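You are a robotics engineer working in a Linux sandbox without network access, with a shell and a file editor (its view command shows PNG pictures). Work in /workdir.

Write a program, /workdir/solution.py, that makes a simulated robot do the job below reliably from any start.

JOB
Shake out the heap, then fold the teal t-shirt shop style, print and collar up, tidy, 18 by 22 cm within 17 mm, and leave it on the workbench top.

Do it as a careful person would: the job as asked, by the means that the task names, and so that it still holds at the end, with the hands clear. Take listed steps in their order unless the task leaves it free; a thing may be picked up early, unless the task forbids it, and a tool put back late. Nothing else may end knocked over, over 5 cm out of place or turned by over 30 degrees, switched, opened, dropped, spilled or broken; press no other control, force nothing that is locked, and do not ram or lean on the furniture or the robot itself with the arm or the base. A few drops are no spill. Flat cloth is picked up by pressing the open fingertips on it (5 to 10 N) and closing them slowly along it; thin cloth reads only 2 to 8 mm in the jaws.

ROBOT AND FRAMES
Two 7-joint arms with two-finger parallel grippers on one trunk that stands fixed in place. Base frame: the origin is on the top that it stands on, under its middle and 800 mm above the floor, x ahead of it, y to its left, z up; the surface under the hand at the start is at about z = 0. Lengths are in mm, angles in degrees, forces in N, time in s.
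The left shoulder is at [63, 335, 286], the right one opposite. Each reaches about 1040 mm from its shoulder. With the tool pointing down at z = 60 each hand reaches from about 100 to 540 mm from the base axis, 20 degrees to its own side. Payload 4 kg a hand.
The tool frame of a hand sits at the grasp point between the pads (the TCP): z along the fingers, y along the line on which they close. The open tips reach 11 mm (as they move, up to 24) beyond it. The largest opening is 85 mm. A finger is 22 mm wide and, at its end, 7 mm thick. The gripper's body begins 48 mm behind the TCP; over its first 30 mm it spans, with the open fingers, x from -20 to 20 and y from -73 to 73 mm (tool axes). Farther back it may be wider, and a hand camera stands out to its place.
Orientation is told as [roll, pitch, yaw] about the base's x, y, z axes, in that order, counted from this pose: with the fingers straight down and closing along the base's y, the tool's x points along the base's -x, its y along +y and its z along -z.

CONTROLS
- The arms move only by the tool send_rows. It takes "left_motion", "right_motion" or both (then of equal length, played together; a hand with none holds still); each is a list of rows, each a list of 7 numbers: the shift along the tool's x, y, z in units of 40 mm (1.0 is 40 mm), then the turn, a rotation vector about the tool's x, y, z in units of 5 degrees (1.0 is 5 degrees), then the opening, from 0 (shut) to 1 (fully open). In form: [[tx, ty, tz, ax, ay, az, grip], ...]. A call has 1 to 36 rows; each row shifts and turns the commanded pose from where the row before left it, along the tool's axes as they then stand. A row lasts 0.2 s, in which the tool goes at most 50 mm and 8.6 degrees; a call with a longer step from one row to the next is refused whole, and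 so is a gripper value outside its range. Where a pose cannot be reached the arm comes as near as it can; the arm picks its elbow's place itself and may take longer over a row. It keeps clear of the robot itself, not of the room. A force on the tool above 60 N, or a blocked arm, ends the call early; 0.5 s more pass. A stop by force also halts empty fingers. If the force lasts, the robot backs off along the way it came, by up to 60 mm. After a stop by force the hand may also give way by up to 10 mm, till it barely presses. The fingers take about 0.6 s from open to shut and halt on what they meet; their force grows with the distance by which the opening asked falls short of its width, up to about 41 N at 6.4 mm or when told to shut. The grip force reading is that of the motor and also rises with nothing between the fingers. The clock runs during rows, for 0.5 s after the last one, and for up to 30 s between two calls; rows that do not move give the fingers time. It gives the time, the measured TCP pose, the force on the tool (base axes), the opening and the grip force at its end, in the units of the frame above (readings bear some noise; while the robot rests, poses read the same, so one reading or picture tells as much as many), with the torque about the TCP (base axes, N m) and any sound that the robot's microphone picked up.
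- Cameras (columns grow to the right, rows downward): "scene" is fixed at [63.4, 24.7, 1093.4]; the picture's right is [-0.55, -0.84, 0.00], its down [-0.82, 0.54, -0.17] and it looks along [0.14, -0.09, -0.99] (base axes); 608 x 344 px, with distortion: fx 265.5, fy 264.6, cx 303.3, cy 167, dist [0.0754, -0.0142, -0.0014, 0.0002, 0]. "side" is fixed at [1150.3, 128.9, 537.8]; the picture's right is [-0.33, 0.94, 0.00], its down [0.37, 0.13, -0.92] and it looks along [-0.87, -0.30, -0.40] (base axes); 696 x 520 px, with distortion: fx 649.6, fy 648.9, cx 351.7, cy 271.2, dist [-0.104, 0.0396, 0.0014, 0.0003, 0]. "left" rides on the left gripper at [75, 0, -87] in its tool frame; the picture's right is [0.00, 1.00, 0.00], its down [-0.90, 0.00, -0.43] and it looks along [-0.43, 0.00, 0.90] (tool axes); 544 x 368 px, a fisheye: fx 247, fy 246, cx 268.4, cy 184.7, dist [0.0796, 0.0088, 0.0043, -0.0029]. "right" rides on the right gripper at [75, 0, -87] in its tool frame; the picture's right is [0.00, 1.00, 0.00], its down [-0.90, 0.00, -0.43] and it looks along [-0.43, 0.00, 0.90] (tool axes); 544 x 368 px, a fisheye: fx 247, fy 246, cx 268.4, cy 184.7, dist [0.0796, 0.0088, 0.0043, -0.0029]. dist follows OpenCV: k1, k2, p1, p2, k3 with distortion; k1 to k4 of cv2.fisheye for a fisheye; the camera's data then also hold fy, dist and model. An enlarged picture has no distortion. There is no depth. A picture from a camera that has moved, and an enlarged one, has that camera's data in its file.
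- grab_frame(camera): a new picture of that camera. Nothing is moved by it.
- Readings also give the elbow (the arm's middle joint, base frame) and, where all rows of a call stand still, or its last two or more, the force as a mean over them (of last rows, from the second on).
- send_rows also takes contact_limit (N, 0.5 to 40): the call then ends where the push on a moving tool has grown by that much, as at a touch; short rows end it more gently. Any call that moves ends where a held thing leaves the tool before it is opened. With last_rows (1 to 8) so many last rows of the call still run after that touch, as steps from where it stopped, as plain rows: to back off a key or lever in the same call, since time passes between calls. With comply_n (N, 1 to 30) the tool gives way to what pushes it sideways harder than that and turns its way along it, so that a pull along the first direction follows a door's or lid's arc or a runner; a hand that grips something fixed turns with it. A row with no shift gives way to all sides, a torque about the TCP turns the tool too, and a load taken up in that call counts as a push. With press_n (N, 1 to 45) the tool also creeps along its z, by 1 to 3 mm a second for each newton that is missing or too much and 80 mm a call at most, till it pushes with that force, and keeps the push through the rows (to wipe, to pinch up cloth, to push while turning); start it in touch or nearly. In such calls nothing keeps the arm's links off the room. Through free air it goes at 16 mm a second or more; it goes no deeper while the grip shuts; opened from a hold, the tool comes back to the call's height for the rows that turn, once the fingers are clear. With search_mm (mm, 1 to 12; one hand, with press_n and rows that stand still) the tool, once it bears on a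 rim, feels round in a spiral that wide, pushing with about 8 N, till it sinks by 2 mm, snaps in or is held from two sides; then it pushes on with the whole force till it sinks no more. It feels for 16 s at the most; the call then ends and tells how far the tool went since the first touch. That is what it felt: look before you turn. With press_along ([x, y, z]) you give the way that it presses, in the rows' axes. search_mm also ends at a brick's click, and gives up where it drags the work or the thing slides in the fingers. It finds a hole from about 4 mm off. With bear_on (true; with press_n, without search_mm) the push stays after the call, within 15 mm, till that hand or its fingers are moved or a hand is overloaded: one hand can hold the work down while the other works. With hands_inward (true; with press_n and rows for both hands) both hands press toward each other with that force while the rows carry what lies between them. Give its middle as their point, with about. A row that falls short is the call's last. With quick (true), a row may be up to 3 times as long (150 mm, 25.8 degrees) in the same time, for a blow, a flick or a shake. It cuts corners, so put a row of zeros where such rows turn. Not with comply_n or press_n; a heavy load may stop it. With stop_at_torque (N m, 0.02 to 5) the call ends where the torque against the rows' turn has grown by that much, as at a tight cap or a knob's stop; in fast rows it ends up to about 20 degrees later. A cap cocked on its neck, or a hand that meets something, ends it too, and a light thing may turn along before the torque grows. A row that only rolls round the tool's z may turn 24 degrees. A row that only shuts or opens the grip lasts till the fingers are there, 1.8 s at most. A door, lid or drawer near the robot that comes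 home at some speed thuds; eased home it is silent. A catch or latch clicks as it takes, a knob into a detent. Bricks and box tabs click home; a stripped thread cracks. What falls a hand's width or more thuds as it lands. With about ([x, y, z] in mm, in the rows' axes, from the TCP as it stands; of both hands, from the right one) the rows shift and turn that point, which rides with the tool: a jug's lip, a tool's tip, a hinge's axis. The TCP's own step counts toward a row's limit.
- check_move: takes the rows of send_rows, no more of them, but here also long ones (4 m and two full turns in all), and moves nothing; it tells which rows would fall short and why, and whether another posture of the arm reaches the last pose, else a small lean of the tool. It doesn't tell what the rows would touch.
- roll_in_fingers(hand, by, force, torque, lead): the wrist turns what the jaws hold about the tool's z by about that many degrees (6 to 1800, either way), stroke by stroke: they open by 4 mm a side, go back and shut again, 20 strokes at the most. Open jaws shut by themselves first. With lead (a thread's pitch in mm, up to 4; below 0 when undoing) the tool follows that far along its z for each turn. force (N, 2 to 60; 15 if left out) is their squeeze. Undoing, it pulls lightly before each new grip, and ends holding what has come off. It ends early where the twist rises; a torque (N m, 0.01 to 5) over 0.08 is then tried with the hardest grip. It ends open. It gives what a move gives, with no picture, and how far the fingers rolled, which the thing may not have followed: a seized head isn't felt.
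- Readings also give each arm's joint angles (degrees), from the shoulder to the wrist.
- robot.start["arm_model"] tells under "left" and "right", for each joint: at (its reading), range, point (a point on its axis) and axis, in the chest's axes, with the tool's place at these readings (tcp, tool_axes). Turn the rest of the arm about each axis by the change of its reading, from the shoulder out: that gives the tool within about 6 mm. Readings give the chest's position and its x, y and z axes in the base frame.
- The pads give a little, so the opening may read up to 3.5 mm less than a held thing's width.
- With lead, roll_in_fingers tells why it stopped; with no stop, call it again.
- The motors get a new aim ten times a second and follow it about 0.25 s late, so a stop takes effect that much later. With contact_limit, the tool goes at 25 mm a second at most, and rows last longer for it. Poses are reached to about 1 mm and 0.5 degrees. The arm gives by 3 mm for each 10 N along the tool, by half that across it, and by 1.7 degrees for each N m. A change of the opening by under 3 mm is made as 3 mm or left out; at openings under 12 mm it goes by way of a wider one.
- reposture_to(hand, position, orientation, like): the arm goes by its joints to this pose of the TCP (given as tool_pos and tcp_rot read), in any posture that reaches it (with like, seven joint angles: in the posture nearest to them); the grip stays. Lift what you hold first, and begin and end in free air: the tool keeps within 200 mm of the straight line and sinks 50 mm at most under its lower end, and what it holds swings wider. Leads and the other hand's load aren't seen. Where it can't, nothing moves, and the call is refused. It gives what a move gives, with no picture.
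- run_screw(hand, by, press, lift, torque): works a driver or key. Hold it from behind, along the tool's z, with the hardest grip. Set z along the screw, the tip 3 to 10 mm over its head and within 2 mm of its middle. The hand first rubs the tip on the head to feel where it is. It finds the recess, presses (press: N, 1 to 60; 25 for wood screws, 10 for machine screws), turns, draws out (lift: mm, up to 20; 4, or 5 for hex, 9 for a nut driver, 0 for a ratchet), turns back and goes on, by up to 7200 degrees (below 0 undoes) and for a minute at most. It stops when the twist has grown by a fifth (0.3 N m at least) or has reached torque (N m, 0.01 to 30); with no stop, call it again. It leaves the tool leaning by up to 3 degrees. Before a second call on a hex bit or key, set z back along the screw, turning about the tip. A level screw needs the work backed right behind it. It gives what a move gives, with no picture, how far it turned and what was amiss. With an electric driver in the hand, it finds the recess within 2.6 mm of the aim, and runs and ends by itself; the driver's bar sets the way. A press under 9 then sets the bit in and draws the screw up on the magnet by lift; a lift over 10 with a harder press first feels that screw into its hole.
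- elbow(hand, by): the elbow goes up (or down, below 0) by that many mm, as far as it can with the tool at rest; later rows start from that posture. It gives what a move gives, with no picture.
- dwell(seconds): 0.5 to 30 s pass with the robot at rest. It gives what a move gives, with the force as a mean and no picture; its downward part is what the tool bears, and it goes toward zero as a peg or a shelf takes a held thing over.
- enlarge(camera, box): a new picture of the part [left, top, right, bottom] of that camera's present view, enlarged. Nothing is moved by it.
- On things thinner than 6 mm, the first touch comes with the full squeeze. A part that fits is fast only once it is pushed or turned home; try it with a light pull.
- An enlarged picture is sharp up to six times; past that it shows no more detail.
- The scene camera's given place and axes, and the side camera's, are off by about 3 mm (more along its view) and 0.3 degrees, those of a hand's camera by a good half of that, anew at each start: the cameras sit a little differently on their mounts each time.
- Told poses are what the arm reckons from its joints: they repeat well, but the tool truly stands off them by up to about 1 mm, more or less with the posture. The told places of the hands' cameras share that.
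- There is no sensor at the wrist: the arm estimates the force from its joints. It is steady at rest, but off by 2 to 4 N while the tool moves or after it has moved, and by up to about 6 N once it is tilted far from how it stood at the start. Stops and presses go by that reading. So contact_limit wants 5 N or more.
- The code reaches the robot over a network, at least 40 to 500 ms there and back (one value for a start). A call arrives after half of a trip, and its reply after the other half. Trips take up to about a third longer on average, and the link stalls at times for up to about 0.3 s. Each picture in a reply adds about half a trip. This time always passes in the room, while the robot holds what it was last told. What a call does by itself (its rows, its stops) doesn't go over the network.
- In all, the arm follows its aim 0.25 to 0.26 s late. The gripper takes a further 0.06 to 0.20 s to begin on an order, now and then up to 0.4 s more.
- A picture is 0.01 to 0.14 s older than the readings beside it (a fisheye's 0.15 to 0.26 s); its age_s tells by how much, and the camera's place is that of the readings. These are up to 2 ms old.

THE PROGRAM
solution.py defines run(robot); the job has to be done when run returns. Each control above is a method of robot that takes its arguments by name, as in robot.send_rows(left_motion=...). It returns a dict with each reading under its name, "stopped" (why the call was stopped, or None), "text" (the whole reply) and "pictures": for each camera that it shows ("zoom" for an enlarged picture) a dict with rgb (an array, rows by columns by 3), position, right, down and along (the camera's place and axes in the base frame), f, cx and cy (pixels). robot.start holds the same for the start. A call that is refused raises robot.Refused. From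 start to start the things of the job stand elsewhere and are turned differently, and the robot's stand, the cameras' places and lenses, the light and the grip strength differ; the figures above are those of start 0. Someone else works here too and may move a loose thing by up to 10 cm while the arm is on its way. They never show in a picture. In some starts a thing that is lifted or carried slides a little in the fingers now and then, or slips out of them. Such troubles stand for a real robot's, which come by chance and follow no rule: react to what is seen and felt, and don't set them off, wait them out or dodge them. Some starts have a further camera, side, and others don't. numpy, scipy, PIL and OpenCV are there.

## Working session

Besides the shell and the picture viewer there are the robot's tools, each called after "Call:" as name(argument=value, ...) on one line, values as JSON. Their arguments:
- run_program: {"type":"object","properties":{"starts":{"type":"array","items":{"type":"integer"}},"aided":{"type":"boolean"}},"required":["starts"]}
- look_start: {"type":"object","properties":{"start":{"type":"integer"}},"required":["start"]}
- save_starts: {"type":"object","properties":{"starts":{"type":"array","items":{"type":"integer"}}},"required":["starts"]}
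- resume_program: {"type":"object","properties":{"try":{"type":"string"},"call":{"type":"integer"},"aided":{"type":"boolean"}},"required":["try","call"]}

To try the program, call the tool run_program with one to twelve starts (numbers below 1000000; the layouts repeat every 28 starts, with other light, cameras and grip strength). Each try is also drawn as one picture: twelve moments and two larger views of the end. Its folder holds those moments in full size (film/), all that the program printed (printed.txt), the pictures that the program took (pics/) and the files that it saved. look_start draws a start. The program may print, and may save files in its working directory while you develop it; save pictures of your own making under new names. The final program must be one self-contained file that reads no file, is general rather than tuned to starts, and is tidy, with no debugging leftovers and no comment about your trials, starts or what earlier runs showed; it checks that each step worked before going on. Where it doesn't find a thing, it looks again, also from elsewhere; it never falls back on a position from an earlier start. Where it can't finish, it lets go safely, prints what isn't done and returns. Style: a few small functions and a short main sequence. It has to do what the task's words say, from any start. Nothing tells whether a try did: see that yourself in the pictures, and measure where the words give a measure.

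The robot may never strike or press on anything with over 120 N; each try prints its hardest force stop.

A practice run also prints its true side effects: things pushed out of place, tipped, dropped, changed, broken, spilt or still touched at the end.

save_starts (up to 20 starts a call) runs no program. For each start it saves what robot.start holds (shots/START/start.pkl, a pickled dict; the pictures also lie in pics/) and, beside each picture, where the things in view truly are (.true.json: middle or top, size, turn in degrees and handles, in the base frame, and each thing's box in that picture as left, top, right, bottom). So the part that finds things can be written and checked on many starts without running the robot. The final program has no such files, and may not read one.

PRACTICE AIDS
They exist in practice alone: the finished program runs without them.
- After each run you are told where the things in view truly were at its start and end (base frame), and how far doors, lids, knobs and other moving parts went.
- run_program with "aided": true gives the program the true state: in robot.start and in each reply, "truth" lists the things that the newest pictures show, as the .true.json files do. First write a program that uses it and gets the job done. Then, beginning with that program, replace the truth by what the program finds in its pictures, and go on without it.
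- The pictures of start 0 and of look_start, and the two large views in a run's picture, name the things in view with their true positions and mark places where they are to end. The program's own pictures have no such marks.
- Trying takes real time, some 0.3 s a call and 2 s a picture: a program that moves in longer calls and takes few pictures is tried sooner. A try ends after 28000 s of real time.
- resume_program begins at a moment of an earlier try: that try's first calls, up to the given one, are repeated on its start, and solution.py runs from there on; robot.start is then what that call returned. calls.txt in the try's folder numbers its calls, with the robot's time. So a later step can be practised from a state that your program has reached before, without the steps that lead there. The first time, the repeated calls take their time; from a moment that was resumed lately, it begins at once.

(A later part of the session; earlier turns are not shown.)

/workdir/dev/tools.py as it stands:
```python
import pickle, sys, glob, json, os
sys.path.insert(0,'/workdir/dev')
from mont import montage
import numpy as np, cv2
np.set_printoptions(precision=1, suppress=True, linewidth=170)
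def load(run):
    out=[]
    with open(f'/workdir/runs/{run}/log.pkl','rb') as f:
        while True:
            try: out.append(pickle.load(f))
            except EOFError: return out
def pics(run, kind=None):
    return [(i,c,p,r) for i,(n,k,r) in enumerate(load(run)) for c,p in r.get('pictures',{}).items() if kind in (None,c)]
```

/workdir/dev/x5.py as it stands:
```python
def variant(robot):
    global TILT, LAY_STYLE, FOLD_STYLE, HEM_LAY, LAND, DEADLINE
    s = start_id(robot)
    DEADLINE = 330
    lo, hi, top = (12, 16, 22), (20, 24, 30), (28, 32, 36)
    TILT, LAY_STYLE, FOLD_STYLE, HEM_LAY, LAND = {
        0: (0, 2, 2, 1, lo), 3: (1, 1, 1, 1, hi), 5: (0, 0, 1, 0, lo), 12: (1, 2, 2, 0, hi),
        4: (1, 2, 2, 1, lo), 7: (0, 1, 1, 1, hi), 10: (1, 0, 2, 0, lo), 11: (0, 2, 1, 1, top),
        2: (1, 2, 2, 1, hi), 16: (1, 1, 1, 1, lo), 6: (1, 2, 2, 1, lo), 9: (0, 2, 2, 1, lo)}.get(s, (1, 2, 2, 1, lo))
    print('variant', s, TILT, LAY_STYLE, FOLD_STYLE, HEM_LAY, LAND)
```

Call:
run_program(starts=[0,3,5,12,4,7,10,11,2,16,6,9], aided=true)

```text
start 0: the program ran to its end; ended at 377 s after 104 calls; force stops 0; side effects: none; picture: runs/009_start0/film.png
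truly, at the start (base frame, mm): workbench top top [11.0, -46.0, 0.0], turned 135.0 degrees; teal t-shirt middle [549.0, -244.0, 32.0], its own corners (two of the hem, then the upper outer ends) [[594.0, -179.0, 1.0], [555.0, -241.0, 1.0], [440.0, -222.0, 1.0], [643.0, -248.0, 1.0]], the middle of its top edge [479.0, -296.0, 5.0], 21% lying open; test block middle [527.0, -520.0, 34.0], turned 123.0 degrees; short bolt middle [425.0, -623.0, 70.0], turned 143.0 degrees; bench scale tare button middle [646.0, -588.0, 19.0], slid to -0.0 (shut 0.0, open 2.0); test block middle [435.0, -640.0, 34.0], turned 143.0 degrees; bench scale middle [624.0, -688.0, 9.0], turned 135.0 degrees
truly, at the end (base frame, mm): workbench top top [11.0, -46.0, 0.0], turned 135.0 degrees; teal t-shirt middle [331.0, -179.0, 11.0], its own corners (two of the hem, then the upper outer ends) [[423.0, -368.0, 11.0], [340.0, -394.0, 4.0], [301.0, -136.0, 35.0], [302.0, -103.0, 19.0]], the middle of its top edge [229.0, -10.0, 2.0], 43% lying open; test block middle [527.0, -520.0, 34.0], turned 123.0 degrees; short bolt middle [425.0, -623.0, 70.0], turned 143.0 degrees
truly, parts that move: bench scale tare button slides from 0 (shut) to 2 (open) mm: -0 at the start, -0 to -0 on the way, -0 at the end; sash bolt slides from 0 (shut) to 22 (open) mm: -0 at the start, -0 to -0 on the way, -0 at the end; sash lever turns from 0 (shut) to 80 (open) degrees: -0 at the start, -0 to -0 on the way, -0 at the end; gauge slider slides from 0 (shut) to 130 (open) mm: 0 at the start, 0 to 0 on the way, 0 at the end; vise release button slides from 0 (shut) to 6 (open) mm: -0 at the start, -0 to -0 on the way, -0 at the end; vise jaw slides from 0 (shut) to 97 (open) mm: 61.6 at the start, 61.6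 to 61.6 on the way, 61.6 at the end; vise handle turns from 0 (shut) to 360 (open) degrees: 0 at the start, 0 to 0 on the way, 0 at the end
variant 0 0 2 2 1 (12, 16, 22)
Not done: the fold is out of reach

start 3: the program ran to its end; ended at 355 s after 104 calls; force stops 0; side effects: none; picture: runs/009_start3/film.png
truly, at the start (base frame, mm): workbench top top [11.0, -46.0, 0.0], turned 135.0 degrees; teal t-shirt middle [582.0, -325.0, 32.0], its own corners (two of the hem, then the upper outer ends) [[654.0, -291.0, 1.0], [589.0, -326.0, 1.0], [499.0, -252.0, 1.0], [662.0, -376.0, 1.0]], the middle of its top edge [495.0, -335.0, 5.0], 21% lying open; test block middle [527.0, -520.0, 34.0], turned 123.0 degrees; short bolt middle [425.0, -623.0, 70.0], turned 143.0 degrees; bench scale tare button middle [646.0, -588.0, 19.0], slid to -0.0 (shut 0.0, open 2.0); test block middle [435.0, -640.0, 34.0], turned 143.0 degrees; bench scale middle [624.0, -688.0, 9.0], turned 135.0 degrees
truly, at the end (base frame, mm): workbench top top [11.0, -46.0, 0.0], turned 135.0 degrees; teal t-shirt middle [340.0, -183.0, 12.0], its own corners (two of the hem, then the upper outer ends) [[456.0, -367.0, 13.0], [320.0, -409.0, 2.0], [277.0, -120.0, 18.0], [327.0, -90.0, 13.0]], the middle of its top edge [239.0, -22.0, 2.0], 47% lying open
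truly, parts that move: bench scale tare button slides from 0 (shut) to 2 (open) mm: -0 at the start, -0 to -0 on the way, -0 at the end; vise release button slides from 0 (shut) to 6 (open) mm: -0 at the start, -0 to -0 on the way, -0 at the end; sash lever turns from 0 (shut) to 80 (open) degrees: -0 at the start, -0 to -0 on the way, -0 at the end; vise jaw slides from 0 (shut) to 97 (open) mm: 61.6 at the start, 61.6 to 61.6 on the way, 61.6 at the end; sash bolt slides from 0 (shut) to 22 (open) mm: -0 at the start, -0 to -0 on the way, -0 at the end; vise handle turns from 0 (shut) to 360 (open) degrees: 0 at the start, 0 to 0 on the way, 0 at the end; gauge slider slides from 0 (shut) to 130 (open) mm: 0 at the start, 0 to 0 on the way, 0 at the end
variant 3 1 1 1 1 (20, 24, 30)
Not done: the fold is out of reach

start 5: the program ran to its end; ended at 340 s after 114 calls; force stops 0; side effects: none; picture: runs/009_start5/film.png
truly, at the start (base frame, mm): workbench top top [11.0, -46.0, 0.0], turned 135.0 degrees; teal t-shirt middle [586.0, -296.0, 32.0], its own corners (two of the hem, then the upper outer ends) [[633.0, -232.0, 1.0], [593.0, -293.0, 1.0], [478.0, -271.0, 1.0], [680.0, -303.0, 1.0]], the middle of its top edge [514.0, -346.0, 5.0], 21% lying open; test block middle [527.0, -520.0, 34.0], turned 123.0 degrees; short bolt middle [425.0, -623.0, 70.0], turned 143.0 degrees; test block middle [435.0, -640.0, 34.0], turned 143.0 degrees; bench scale tare button middle [646.0, -588.0, 19.0], slid to -0.0 (shut 0.0, open 2.0); bench scale middle [624.0, -688.0, 9.0], turned 135.0 degrees; sash bolt middle [192.0, -790.0, 236.0], slid to -0.0 (shut 0.0, open 22.0)
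truly, at the end (base frame, mm): workbench top top [11.0, -46.0, 0.0], turned 135.0 degrees; teal t-shirt middle [578.0, -350.0, 16.0], its own corners (two of the hem, then the upper outer ends) [[791.0, -488.0, 32.0], [632.0, -264.0, 2.0], [439.0, -211.0, 7.0], [583.0, -292.0, 2.0]], the middle of its top edge [501.0, -315.0, 1.0], 37% lying open; short bolt middle [425.0, -623.0, 70.0], turned 143.0 degrees; test block middle [527.0, -520.0, 34.0], turned 123.0 degrees
truly, parts that move: bench scale tare button slides from 0 (shut) to 2 (open) mm: -0 at the start, -0 to -0 on the way, -0 at the end; sash bolt slides from 0 (shut) to 22 (open) mm: -0 at the start, -0 to -0 on the way, -0 at the end; sash lever turns from 0 (shut) to 80 (open) degrees: -0 at the start, -0 to -0 on the way, -0 at the end; vise release button slides from 0 (shut) to 6 (open) mm: -0 at the start, -0 to -0 on the way, -0 at the end; vise jaw slides from 0 (shut) to 97 (open) mm: 61.6 at the start, 61.6 to 61.6 on the way, 61.6 at the end; gauge slider slides from 0 (shut) to 130 (open) mm: 0 at the start, 0 to 0 on the way, 0 at the end; vise handle turns from 0 (shut) to 360 (open) degrees: 0 at the start, 0 to 0 on the way, 0 at the end
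variant 5 0 0 1 0 (12, 16, 22)
Not done: the shirt does not lie flat

start 12: the program ran to its end; ended at 380 s after 132 calls; force stops 0; side effects: none; picture: runs/009_start12/film.png
truly, at the start (base frame, mm): workbench top top [11.0, -46.0, 0.0], turned 135.0 degrees; teal t-shirt middle [614.0, -310.0, 32.0], its own corners (two of the hem, then the upper outer ends) [[669.0, -253.0, 1.0], [621.0, -308.0, 1.0], [511.0, -270.0, 1.0], [706.0, -330.0, 1.0]], the middle of its top edge [536.0, -350.0, 5.0], 21% lying open; test block middle [527.0, -520.0, 34.0], turned 123.0 degrees; short bolt middle [425.0, -623.0, 70.0], turned 143.0 degrees; test block middle [435.0, -640.0, 34.0], turned 143.0 degrees; bench scale tare button middle [646.0, -588.0, 19.0], slid to -0.0 (shut 0.0, open 2.0); bench scale middle [624.0, -688.0, 9.0], turned 135.0 degrees
truly, at the end (base frame, mm): workbench top top [11.0, -46.0, 0.0], turned 135.0 degrees; teal t-shirt middle [617.0, -350.0, 13.0], its own corners (two of the hem, then the upper outer ends) [[504.0, -250.0, 2.0], [430.0, -291.0, 4.0], [571.0, -470.0, 15.0], [605.0, -335.0, 1.0]], the middle of its top edge [771.0, -467.0, 2.0], 43% lying open; short bolt middle [425.0, -623.0, 70.0], turned 143.0 degrees; test block middle [527.0, -520.0, 34.0], turned 123.0 degrees
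truly, parts that move: bench scale tare button slides from 0 (shut) to 2 (open) mm: -0 at the start, -0 to -0 on the way, -0 at the end; sash lever turns from 0 (shut) to 80 (open) degrees: -0 at the start, -0 to -0 on the way, -0 at the end; vise release button slides from 0 (shut) to 6 (open) mm: -0 at the start, -0 to -0 on the way, -0 at the end; vise jaw slides from 0 (shut) to 97 (open) mm: 61.6 at the start, 61.6 to 61.6 on the way, 61.6 at the end; sash bolt slides from 0 (shut) to 22 (open) mm: -0 at the start, -0 to -0 on the way, -0 at the end; vise handle turns from 0 (shut) to 360 (open) degrees: 0 at the start, 0 to 0 on the way, 0 at the end; gauge slider slides from 0 (shut) to 130 (open) mm: 0 at the start, 0 to 0 on the way, 0 at the end
variant 12 1 2 2 0 (20, 24, 30)
Not done: the shirt does not lie flat

start 4: the program ran to its end; ended at 457 s after 128 calls; force stops 0; side effects: none; picture: runs/009_start4/film.png
truly, at the start (base frame, mm): workbench top top [-60.0, 25.0, 0.0], turned 135.0 degrees; teal t-shirt middle [496.0, -242.0, 32.0], its own corners (two of the hem, then the upper outer ends) [[540.0, -176.0, 1.0], [502.0, -239.0, 1.0], [387.0, -222.0, 1.0], [590.0, -244.0, 1.0]], the middle of its top edge [427.0, -296.0, 5.0], 20% lying open; test block middle [456.0, -449.0, 34.0], turned 123.0 degrees; short bolt middle [355.0, -553.0, 70.0], turned 143.0 degrees; bench scale tare button middle [576.0, -518.0, 19.0], slid to -0.0 (shut 0.0, open 2.0); test block middle [364.0, -569.0, 34.0], turned 143.0 degrees; bench scale middle [554.0, -617.0, 9.0], turned 135.0 degrees
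truly, at the end (base frame, mm): workbench top top [-60.0, 25.0, 0.0], turned 135.0 degrees; teal t-shirt middle [338.0, -109.0, 14.0], its own corners (two of the hem, then the upper outer ends) [[503.0, -200.0, 13.0], [430.0, -262.0, 21.0], [292.0, -85.0, 39.0], [283.0, 4.0, 5.0]], the middle of its top edge [191.0, -4.0, 2.0], 39% lying open
truly, parts that move: bench scale tare button slides from 0 (shut) to 2 (open) mm: -0 at the start, -0 to -0 on the way, -0 at the end; sash bolt slides from 0 (shut) to 22 (open) mm: -0 at the start, -0 to -0 on the way, -0 at the end; gauge slider slides from 0 (shut) to 130 (open) mm: 0 at the start, 0 to 0 on the way, 0 at the end; sash lever turns from 0 (shut) to 80 (open) degrees: -0 at the start, -0 to -0 on the way, -0 at the end; vise release button slides from 0 (shut) to 6 (open) mm: -0 at the start, -0 to -0 on the way, -0 at the end; vise jaw slides from 0 (shut) to 97 (open) mm: 61.6 at the start, 61.6 to 61.6 on the way, 61.6 at the end
variant 4 1 2 2 1 (12, 16, 22)
Not done: the fold is out of reach

start 7: the program ran to its end; ended at 339 s after 116 calls; force stops 0; side effects: none; picture: runs/009_start7/film.png
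truly, at the start (base frame, mm): workbench top top [-60.0, 25.0, 0.0], turned 135.0 degrees; teal t-shirt middle [511.0, -254.0, 32.0], its own corners (two of the hem, then the upper outer ends) [[557.0, -189.0, 1.0], [518.0, -250.0, 1.0], [403.0, -230.0, 1.0], [605.0, -259.0, 1.0]], the middle of its top edge [440.0, -304.0, 5.0], 21% lying open; test block middle [456.0, -449.0, 34.0], turned 123.0 degrees; short bolt middle [355.0, -553.0, 70.0], turned 143.0 degrees; bench scale tare button middle [576.0, -518.0, 19.0], slid to -0.0 (shut 0.0, open 2.0); test block middle [364.0, -569.0, 34.0], turned 143.0 degrees; bench scale middle [554.0, -617.0, 9.0], turned 135.0 degrees
truly, at the end (base frame, mm): workbench top top [-60.0, 25.0, 0.0], turned 135.0 degrees; teal t-shirt middle [238.0, -178.0, 7.0], its own corners (two of the hem, then the upper outer ends) [[209.0, 29.0, 12.0], [374.0, -156.0, 20.0], [219.0, -430.0, 21.0], [326.0, -20.0, 4.0]], the middle of its top edge [344.0, -269.0, 2.0], 52% lying open; short bolt middle [355.0, -553.0, 70.0], turned 143.0 degrees; test block middle [456.0, -449.0, 34.0], turned 123.0 degrees
truly, parts that move: bench scale tare button slides from 0 (shut) to 2 (open) mm: -0 at the start, -0 to -0 on the way, -0 at the end; sash lever turns from 0 (shut) to 80 (open) degrees: -0 at the start, -0 to -0 on the way, -0 at the end; sash bolt slides from 0 (shut) to 22 (open) mm: -0 at the start, -0 to -0 on the way, -0 at the end; vise release button slides from 0 (shut) to 6 (open) mm: -0 at the start, -0 to -0 on the way, -0 at the end; vise jaw slides from 0 (shut) to 97 (open) mm: 61.6 at the start, 61.6 to 61.6 on the way, 61.6 at the end; gauge slider slides from 0 (shut) to 130 (open) mm: 0 at the start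, 0 to 0 on the way, 0 at the end
variant 7 0 1 1 1 (20, 24, 30)
Not done: the shirt does not lie flat

start 10: the program ran to its end; ended at 353 s after 110 calls; force stops 0; side effects: none; picture: runs/009_start10/film.png
truly, at the start (base frame, mm): workbench top top [-60.0, 25.0, 0.0], turned 135.0 degrees; teal t-shirt middle [481.0, -174.0, 32.0], its own corners (two of the hem, then the upper outer ends) [[521.0, -105.0, 1.0], [487.0, -170.0, 1.0], [371.0, -160.0, 1.0], [575.0, -170.0, 1.0]], the middle of its top edge [415.0, -231.0, 5.0], 21% lying open; test block middle [456.0, -449.0, 34.0], turned 123.0 degrees; short bolt middle [355.0, -553.0, 70.0], turned 143.0 degrees; bench scale tare button middle [576.0, -518.0, 19.0], slid to -0.0 (shut 0.0, open 2.0); test block middle [364.0, -569.0, 34.0], turned 143.0 degrees; bench scale middle [554.0, -617.0, 9.0], turned 135.0 degrees
truly, at the end (base frame, mm): workbench top top [-60.0, 25.0, 0.0], turned 135.0 degrees; teal t-shirt middle [454.0, -246.0, 17.0], its own corners (two of the hem, then the upper outer ends) [[229.0, -247.0, 13.0], [362.0, -201.0, 6.0], [622.0, -167.0, 1.0], [380.0, -339.0, 16.0]], the middle of its top edge [561.0, -297.0, 3.0], 35% lying open; short bolt middle [355.0, -553.0, 70.0], turned 143.0 degrees; test block middle [456.0, -449.0, 34.0], turned 123.0 degrees
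truly, parts that move: bench scale tare button slides from 0 (shut) to 2 (open) mm: -0 at the start, -0 to -0 on the way, -0 at the end; sash bolt slides from 0 (shut) to 22 (open) mm: -0 at the start, -0 to -0 on the way, -0 at the end; gauge slider slides from 0 (shut) to 130 (open) mm: 0 at the start, 0 to 0 on the way, 0 at the end; sash lever turns from 0 (shut) to 80 (open) degrees: -0 at the start, -0 to -0 on the way, -0 at the end; vise release button slides from 0 (shut) to 6 (open) mm: -0 at the start, -0 to -0 on the way, -0 at the end; vise jaw slides from 0 (shut) to 97 (open) mm: 61.6 at the start, 61.6 to 61.6 on the way, 61.6 at the end
variant 10 1 0 2 0 (12, 16, 22)
Starting a step over: a hand fell short of its aim
Not done: the shirt does not lie flat

start 11: the program ran to its end; ended at 357 s after 116 calls; force stops 0; side effects: none; picture: runs/009_start11/film.png
truly, at the start (base frame, mm): workbench top top [-60.0, 25.0, 0.0], turned 135.0 degrees; teal t-shirt middle [519.0, -224.0, 32.0], its own corners (two of the hem, then the upper outer ends) [[582.0, -175.0, 1.0], [527.0, -223.0, 1.0], [422.0, -171.0, 1.0], [608.0, -256.0, 1.0]], the middle of its top edge [437.0, -253.0, 5.0], 21% lying open; test block middle [456.0, -449.0, 34.0], turned 123.0 degrees; bench scale tare button middle [576.0, -518.0, 19.0], slid to -0.0 (shut 0.0, open 2.0); short bolt middle [355.0, -553.0, 70.0], turned 143.0 degrees; test block middle [364.0, -569.0, 34.0], turned 143.0 degrees; bench scale middle [554.0, -617.0, 9.0], turned 135.0 degrees
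truly, at the end (base frame, mm): workbench top top [-60.0, 25.0, 0.0], turned 135.0 degrees; teal t-shirt middle [296.0, -224.0, 8.0], its own corners (two of the hem, then the upper outer ends) [[366.0, -23.0, 2.0], [209.0, 0.0, 2.0], [353.0, -264.0, 22.0], [403.0, -326.0, 12.0]], the middle of its top edge [207.0, -415.0, 7.0], 66% lying open; short bolt middle [355.0, -553.0, 70.0], turned 143.0 degrees; test block middle [456.0, -449.0, 34.0], turned 123.0 degrees
truly, parts that move: bench scale tare button slides from 0 (shut) to 2 (open) mm: -0 at the start, -0 to -0 on the way, -0 at the end; sash bolt slides from 0 (shut) to 22 (open) mm: -0 at the start, -0 to -0 on the way, -0 at the end; gauge slider slides from 0 (shut) to 130 (open) mm: 0 at the start, 0 to 0 on the way, 0 at the end; sash lever turns from 0 (shut) to 80 (open) degrees: -0 at the start, -0 to -0 on the way, -0 at the end; vise release button slides from 0 (shut) to 6 (open) mm: -0 at the start, -0 to -0 on the way, -0 at the end; vise jaw slides from 0 (shut) to 97 (open) mm: 61.6 at the start, 61.6 to 61.6 on the way, 61.6 at the end
variant 11 0 2 1 1 (28, 32, 36)
Not done: the shirt does not lie flat

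start 2: the program ran to its end; ended at 466 s after 124 calls; force stops 0; side effects: none; picture: runs/009_start2/film.png
truly, at the start (base frame, mm): workbench top top [378.0, 414.0, 0.0], turned 45.0 degrees; teal t-shirt middle [123.0, -67.0, 32.0], its own corners (two of the hem, then the upper outer ends) [[180.0, -122.0, 1.0], [125.0, -74.0, 1.0], [162.0, 36.0, 1.0], [104.0, -160.0, 1.0]], the middle of its top edge [83.0, 10.0, 5.0], 21% lying open; parts bin middle [339.0, 596.0, 38.0], turned 43.0 degrees; vise release button middle [182.0, 557.0, 48.0], slid to -0.0 (shut 0.0, open 6.0)
truly, at the end (base frame, mm): workbench top top [378.0, 414.0, 0.0], turned 45.0 degrees; teal t-shirt middle [327.0, 306.0, 16.0], its own corners (two of the hem, then the upper outer ends) [[449.0, 336.0, 19.0], [469.0, 307.0, 19.0], [385.0, 279.0, 31.0], [217.0, 352.0, 1.0]], the middle of its top edge [275.0, 403.0, 7.0], 31% lying open; long bolt middle [86.0, 517.0, 89.0], turned 45.0 degrees; vise release button middle [182.0, 557.0, 48.0], slid to -0.0 (shut 0.0, open 6.0); test block middle [68.0, 510.0, 43.0], turned 45.0 degrees; vise jaw middle [99.0, 543.0, 33.0], slid to 61.6 (shut 0.0, open 97.0); parts bin middle [339.0, 596.0, 38.0], turned 43.0 degrees; vise handle middle [227.0, 671.0, 47.0], turned to 0.0 degrees (shut 0.0, open 360.0)
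truly, parts that move: vise release button slides from 0 (shut) to 6 (open) mm: -0 at the start, -0 to -0 on the way, -0 at the end; bench scale tare button slides from 0 (shut) to 2 (open) mm: -0 at the start, -0 to -0 on the way, -0 at the end; vise jaw slides from 0 (shut) to 97 (open) mm: 61.6 at the start, 61.6 to 61.6 on the way, 61.6 at the end; vise handle turns from 0 (shut) to 360 (open) degrees: 0 at the start, 0 to 0 on the way, 0 at the end; sash bolt slides from 0 (shut) to 22 (open) mm: -0 at the start, -0 to -0 on the way, -0 at the end
variant 2 1 2 2 1 (20, 24, 30)
Not done: a hand fell short of its aim

start 16: the program ran to its end; ended at 408 s after 110 calls; force stops 0; side effects: none; picture: runs/009_start16/film.png
truly, at the start (base frame, mm): workbench top top [187.0, 11.0, 0.0], turned -135.0 degrees; teal t-shirt middle [368.0, 545.0, 32.0], its own corners (two of the hem, then the upper outer ends) [[307.0, 596.0, 1.0], [365.0, 552.0, 1.0], [336.0, 439.0, 1.0], [380.0, 639.0, 1.0]], the middle of its top edge [413.0, 471.0, 5.0], 21% lying open; long bolt middle [480.0, -93.0, 89.0], turned -135.0 degrees; vise release button middle [384.0, -133.0, 48.0], slid to -0.0 (shut 0.0, open 6.0); test block middle [498.0, -86.0, 43.0], turned -135.0 degrees; vise jaw middle [467.0, -119.0, 33.0], slid to 61.6 (shut 0.0, open 97.0); parts bin middle [227.0, -172.0, 38.0], turned -137.0 degrees; vise handle middle [338.0, -247.0, 47.0], turned to 0.0 degrees (shut 0.0, open 360.0); test block middle [661.0, 527.0, 34.0], turned -147.0 degrees; bench scale tare button middle [730.0, 646.0, 19.0], slid to -0.0 (shut 0.0, open 2.0); short bolt middle [765.0, 426.0, 70.0], turned -127.0 degrees
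truly, at the end (base frame, mm): workbench top top [187.0, 11.0, 0.0], turned -135.0 degrees; teal t-shirt middle [312.0, 289.0, 7.0], its own corners (two of the hem, then the upper outer ends) [[382.0, 298.0, 8.0], [305.0, 529.0, 2.0], [528.0, 315.0, 2.0], [116.0, 115.0, 17.0]], the middle of its top edge [357.0, 138.0, 2.0], 62% lying open; long bolt middle [480.0, -93.0, 89.0], turned -135.0 degrees; vise release button middle [384.0, -133.0, 48.0], slid to -0.0 (shut 0.0, open 6.0); test block middle [498.0, -86.0, 43.0], turned -135.0 degrees; vise jaw middle [467.0, -119.0, 33.0], slid to 61.6 (shut 0.0, open 97.0)
truly, parts that move: vise release button slides from 0 (shut) to 6 (open) mm: -0 at the start, -0 to -0 on the way, -0 at the end; vise jaw slides from 0 (shut) to 97 (open) mm: 61.6 at the start, 61.6 to 61.6 on the way, 61.6 at the end; vise handle turns from 0 (shut) to 360 (open) degrees: 0 at the start, 0 to 0 on the way, 0 at the end; bench scale tare button slides from 0 (shut) to 2 (open) mm: -0 at the start, -0 to -0 on the way, -0 at the end; sash bolt slides from 0 (shut) to 22 (open) mm: -0 at the start, -0 to -0 on the way, -0 at the end; sash lever turns from 0 (shut) to 80 (open) degrees: -0 at the start, -0 to -0 on the way, -0 at the end; gauge slider slides from 0 (shut) to 130 (open) mm: 0 at the start, 0 to 0 on the way, 0 at the end
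variant 16 1 1 1 1 (12, 16, 22)
Not done: the shirt does not lie flat

start 6: the program ran to its end; ended at 381 s after 112 calls; force stops 0; side effects: none; picture: runs/009_start6/film.png
truly, at the start (base frame, mm): workbench top top [275.0, 240.0, 0.0], turned -90.0 degrees; teal t-shirt middle [77.0, 850.0, 32.0], its own corners (two of the hem, then the upper outer ends) [[-2.0, 856.0, 1.0], [71.0, 854.0, 1.0], [113.0, 745.0, 1.0], [34.0, 934.0, 1.0]], the middle of its top edge [157.0, 815.0, 5.0], 21% lying open; parts bin middle [432.0, 139.0, 38.0], turned -92.0 degrees; long bolt middle [555.0, 374.0, 89.0], turned -90.0 degrees; test block middle [563.0, 391.0, 43.0], turned -90.0 degrees; vise handle middle [564.0, 164.0, 47.0], turned to 0.0 degrees (shut 0.0, open 360.0); vise jaw middle [564.0, 346.0, 33.0], slid to 61.6 (shut 0.0, open 97.0); vise release button middle [516.0, 277.0, 48.0], slid to -0.0 (shut 0.0, open 6.0); sash bolt middle [673.0, 894.0, 236.0], slid to -0.0 (shut 0.0, open 22.0); parts bin middle [364.0, -340.0, 38.0], turned -90.0 degrees; short bolt middle [390.0, 942.0, 70.0], turned -82.0 degrees; medium bolt middle [352.0, -326.0, 8.0], turned -8.0 degrees
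truly, at the end (base frame, mm): workbench top top [275.0, 240.0, 0.0], turned -90.0 degrees; teal t-shirt middle [253.0, 212.0, 15.0], its own corners (two of the hem, then the upper outer ends) [[201.0, 100.0, 5.0], [159.0, -2.0, 12.0], [239.0, 279.0, 1.0], [301.0, 295.0, 1.0]], the middle of its top edge [310.0, 358.0, 2.0], 39% lying open; long bolt middle [555.0, 374.0, 89.0], turned -90.0 degrees; vise release button middle [516.0, 277.0, 48.0], slid to -0.0 (shut 0.0, open 6.0); test block middle [563.0, 391.0, 43.0], turned -90.0 degrees; vise jaw middle [564.0, 346.0, 33.0], slid to 61.6 (shut 0.0, open 97.0)
truly, parts that move: vise handle turns from 0 (shut) to 360 (open) degrees: 0 at the start, 0 to 0 on the way, 0 at the end; vise jaw slides from 0 (shut) to 97 (open) mm: 61.6 at the start, 61.6 to 61.6 on the way, 61.6 at the end; vise release button slides from 0 (shut) to 6 (open) mm: -0 at the start, -0 to -0 on the way, -0 at the end; sash bolt slides from 0 (shut) to 22 (open) mm: -0 at the start, -0 to -0 on the way, -0 at the end; bench scale tare button slides from 0 (shut) to 2 (open) mm: -0 at the start, -0 to -0 on the way, -0 at the end; silver housing bushing slides from 0 (shut) to 12 (open) mm: 0 at the start, 0 to 0 on the way, 0 at the end
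variant 6 1 2 2 1 (12, 16, 22)
Not done: the shirt does not lie flat

start 9: the program ran to its end; ended at 341 s after 114 calls; force stops 0; side effects: none; picture: runs/009_start9/film.png
truly, at the start (base frame, mm): workbench top top [275.0, 190.0, 0.0], turned -90.0 degrees; teal t-shirt middle [47.0, 808.0, 32.0], its own corners (two of the hem, then the upper outer ends) [[-31.0, 793.0, 1.0], [40.0, 810.0, 1.0], [109.0, 716.0, 1.0], [-18.0, 877.0, 1.0]], the middle of its top edge [133.0, 796.0, 5.0], 21% lying open; parts bin middle [432.0, 89.0, 38.0], turned -92.0 degrees; vise handle middle [564.0, 114.0, 47.0], turned to 0.0 degrees (shut 0.0, open 360.0); vise release button middle [516.0, 227.0, 48.0], slid to -0.0 (shut 0.0, open 6.0); long bolt middle [555.0, 324.0, 89.0], turned -90.0 degrees; vise jaw middle [564.0, 296.0, 33.0], slid to 61.6 (shut 0.0, open 97.0); test block middle [563.0, 341.0, 43.0], turned -90.0 degrees; sash bolt middle [673.0, 844.0, 236.0], slid to -0.0 (shut 0.0, open 22.0); short bolt middle [390.0, 892.0, 70.0], turned -82.0 degrees; test block middle [395.0, 910.0, 34.0], turned -82.0 degrees; sash lever middle [670.0, 870.0, 117.0], turned to -0.0 degrees (shut 0.0, open 80.0)
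truly, at the end (base frame, mm): workbench top top [275.0, 190.0, 0.0], turned -90.0 degrees; teal t-shirt middle [184.0, 485.0, 7.0], its own corners (two of the hem, then the upper outer ends) [[436.0, 536.0, 6.0], [198.0, 726.0, 2.0], [-36.0, 575.0, 10.0], [295.0, 276.0, 1.0]], the middle of its top edge [127.0, 454.0, 2.0], 71% lying open
truly, parts that move: vise handle turns from 0 (shut) to 360 (open) degrees: 0 at the start, 0 to 0 on the way, 0 at the end; vise release button slides from 0 (shut) to 6 (open) mm: -0 at the start, -0 to -0 on the way, -0 at the end; vise jaw slides from 0 (shut) to 97 (open) mm: 61.6 at the start, 61.6 to 61.6 on the way, 61.6 at the end; sash bolt slides from 0 (shut) to 22 (open) mm: -0 at the start, -0 to -0 on the way, -0 at the end; sash lever turns from 0 (shut) to 80 (open) degrees: -0 at the start, -0 to -0 on the way, -0 at the end; bench scale tare button slides from 0 (shut) to 2 (open) mm: -0 at the start, -0 to -0 on the way, -0 at the end
variant 9 0 2 2 1 (12, 16, 22)
Not done: the shirt does not lie flat
```

```bash
cd /workdir; for s in 0 3 5 12 4 7 10 11 2 16 6 9; do echo -n "$s:"; ls runs/009_start$s/sight*.pkl | wc -l; done; rm -f v/a.png; python3 dev/sights.py 7 009_start0 009_start3 009_start5
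```

```text
0:7
3:7
5:7
12:8
4:9
7:7
10:7
11:7
2:8
16:7
6:7
9:7
```

View /workdir/v/a.png

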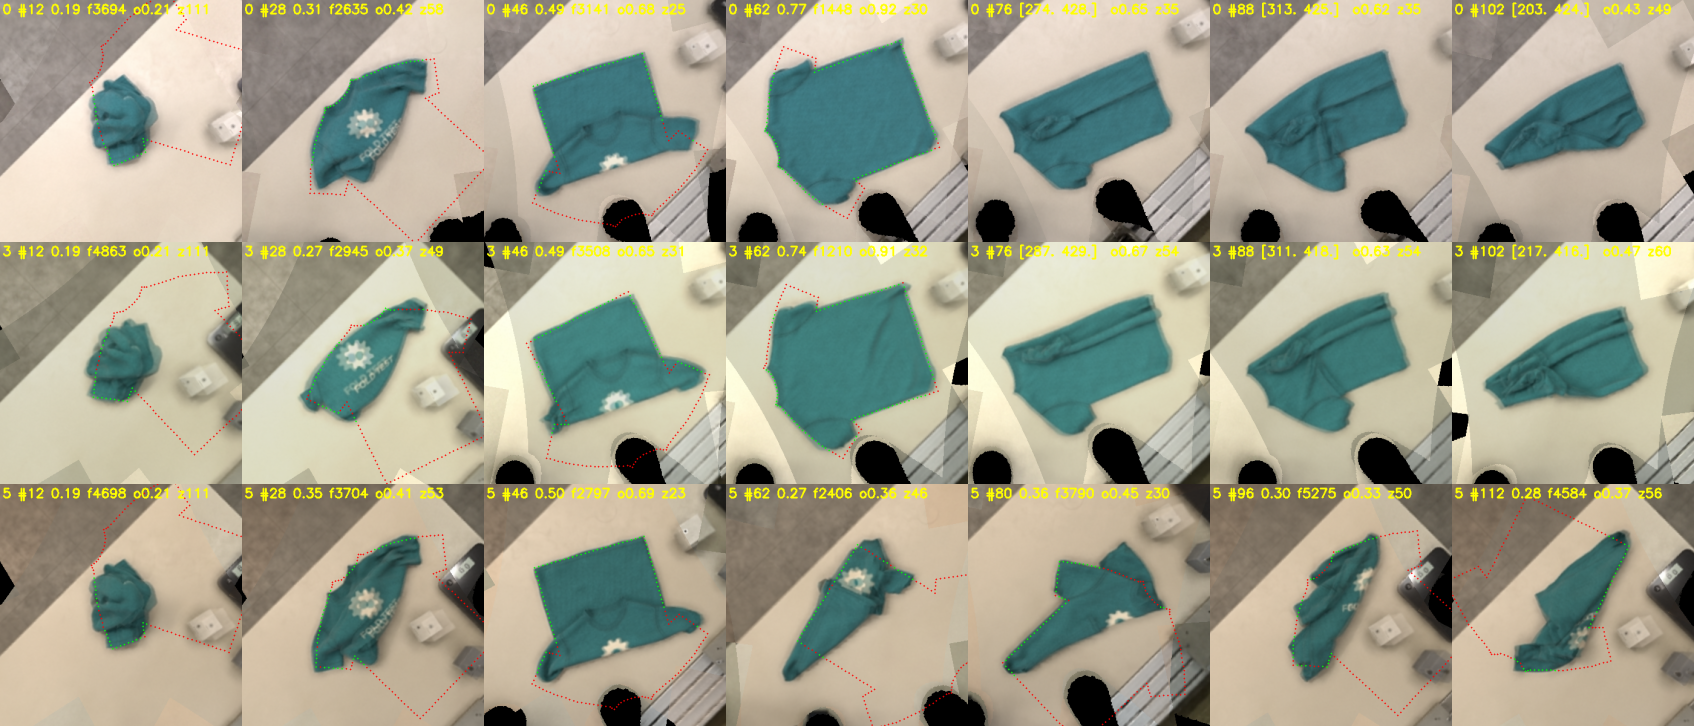

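```bash
cd /workdir && rm -f v/a.png; python3 dev/sights.py 8 009_start12 009_start4:1: 009_start7 009_start10 009_start11 && cp v/a.png v/b.png;  python3 dev/sights.py 8 009_start2 009_start16 009_start6 009_start9
```

```text
(no output)
```

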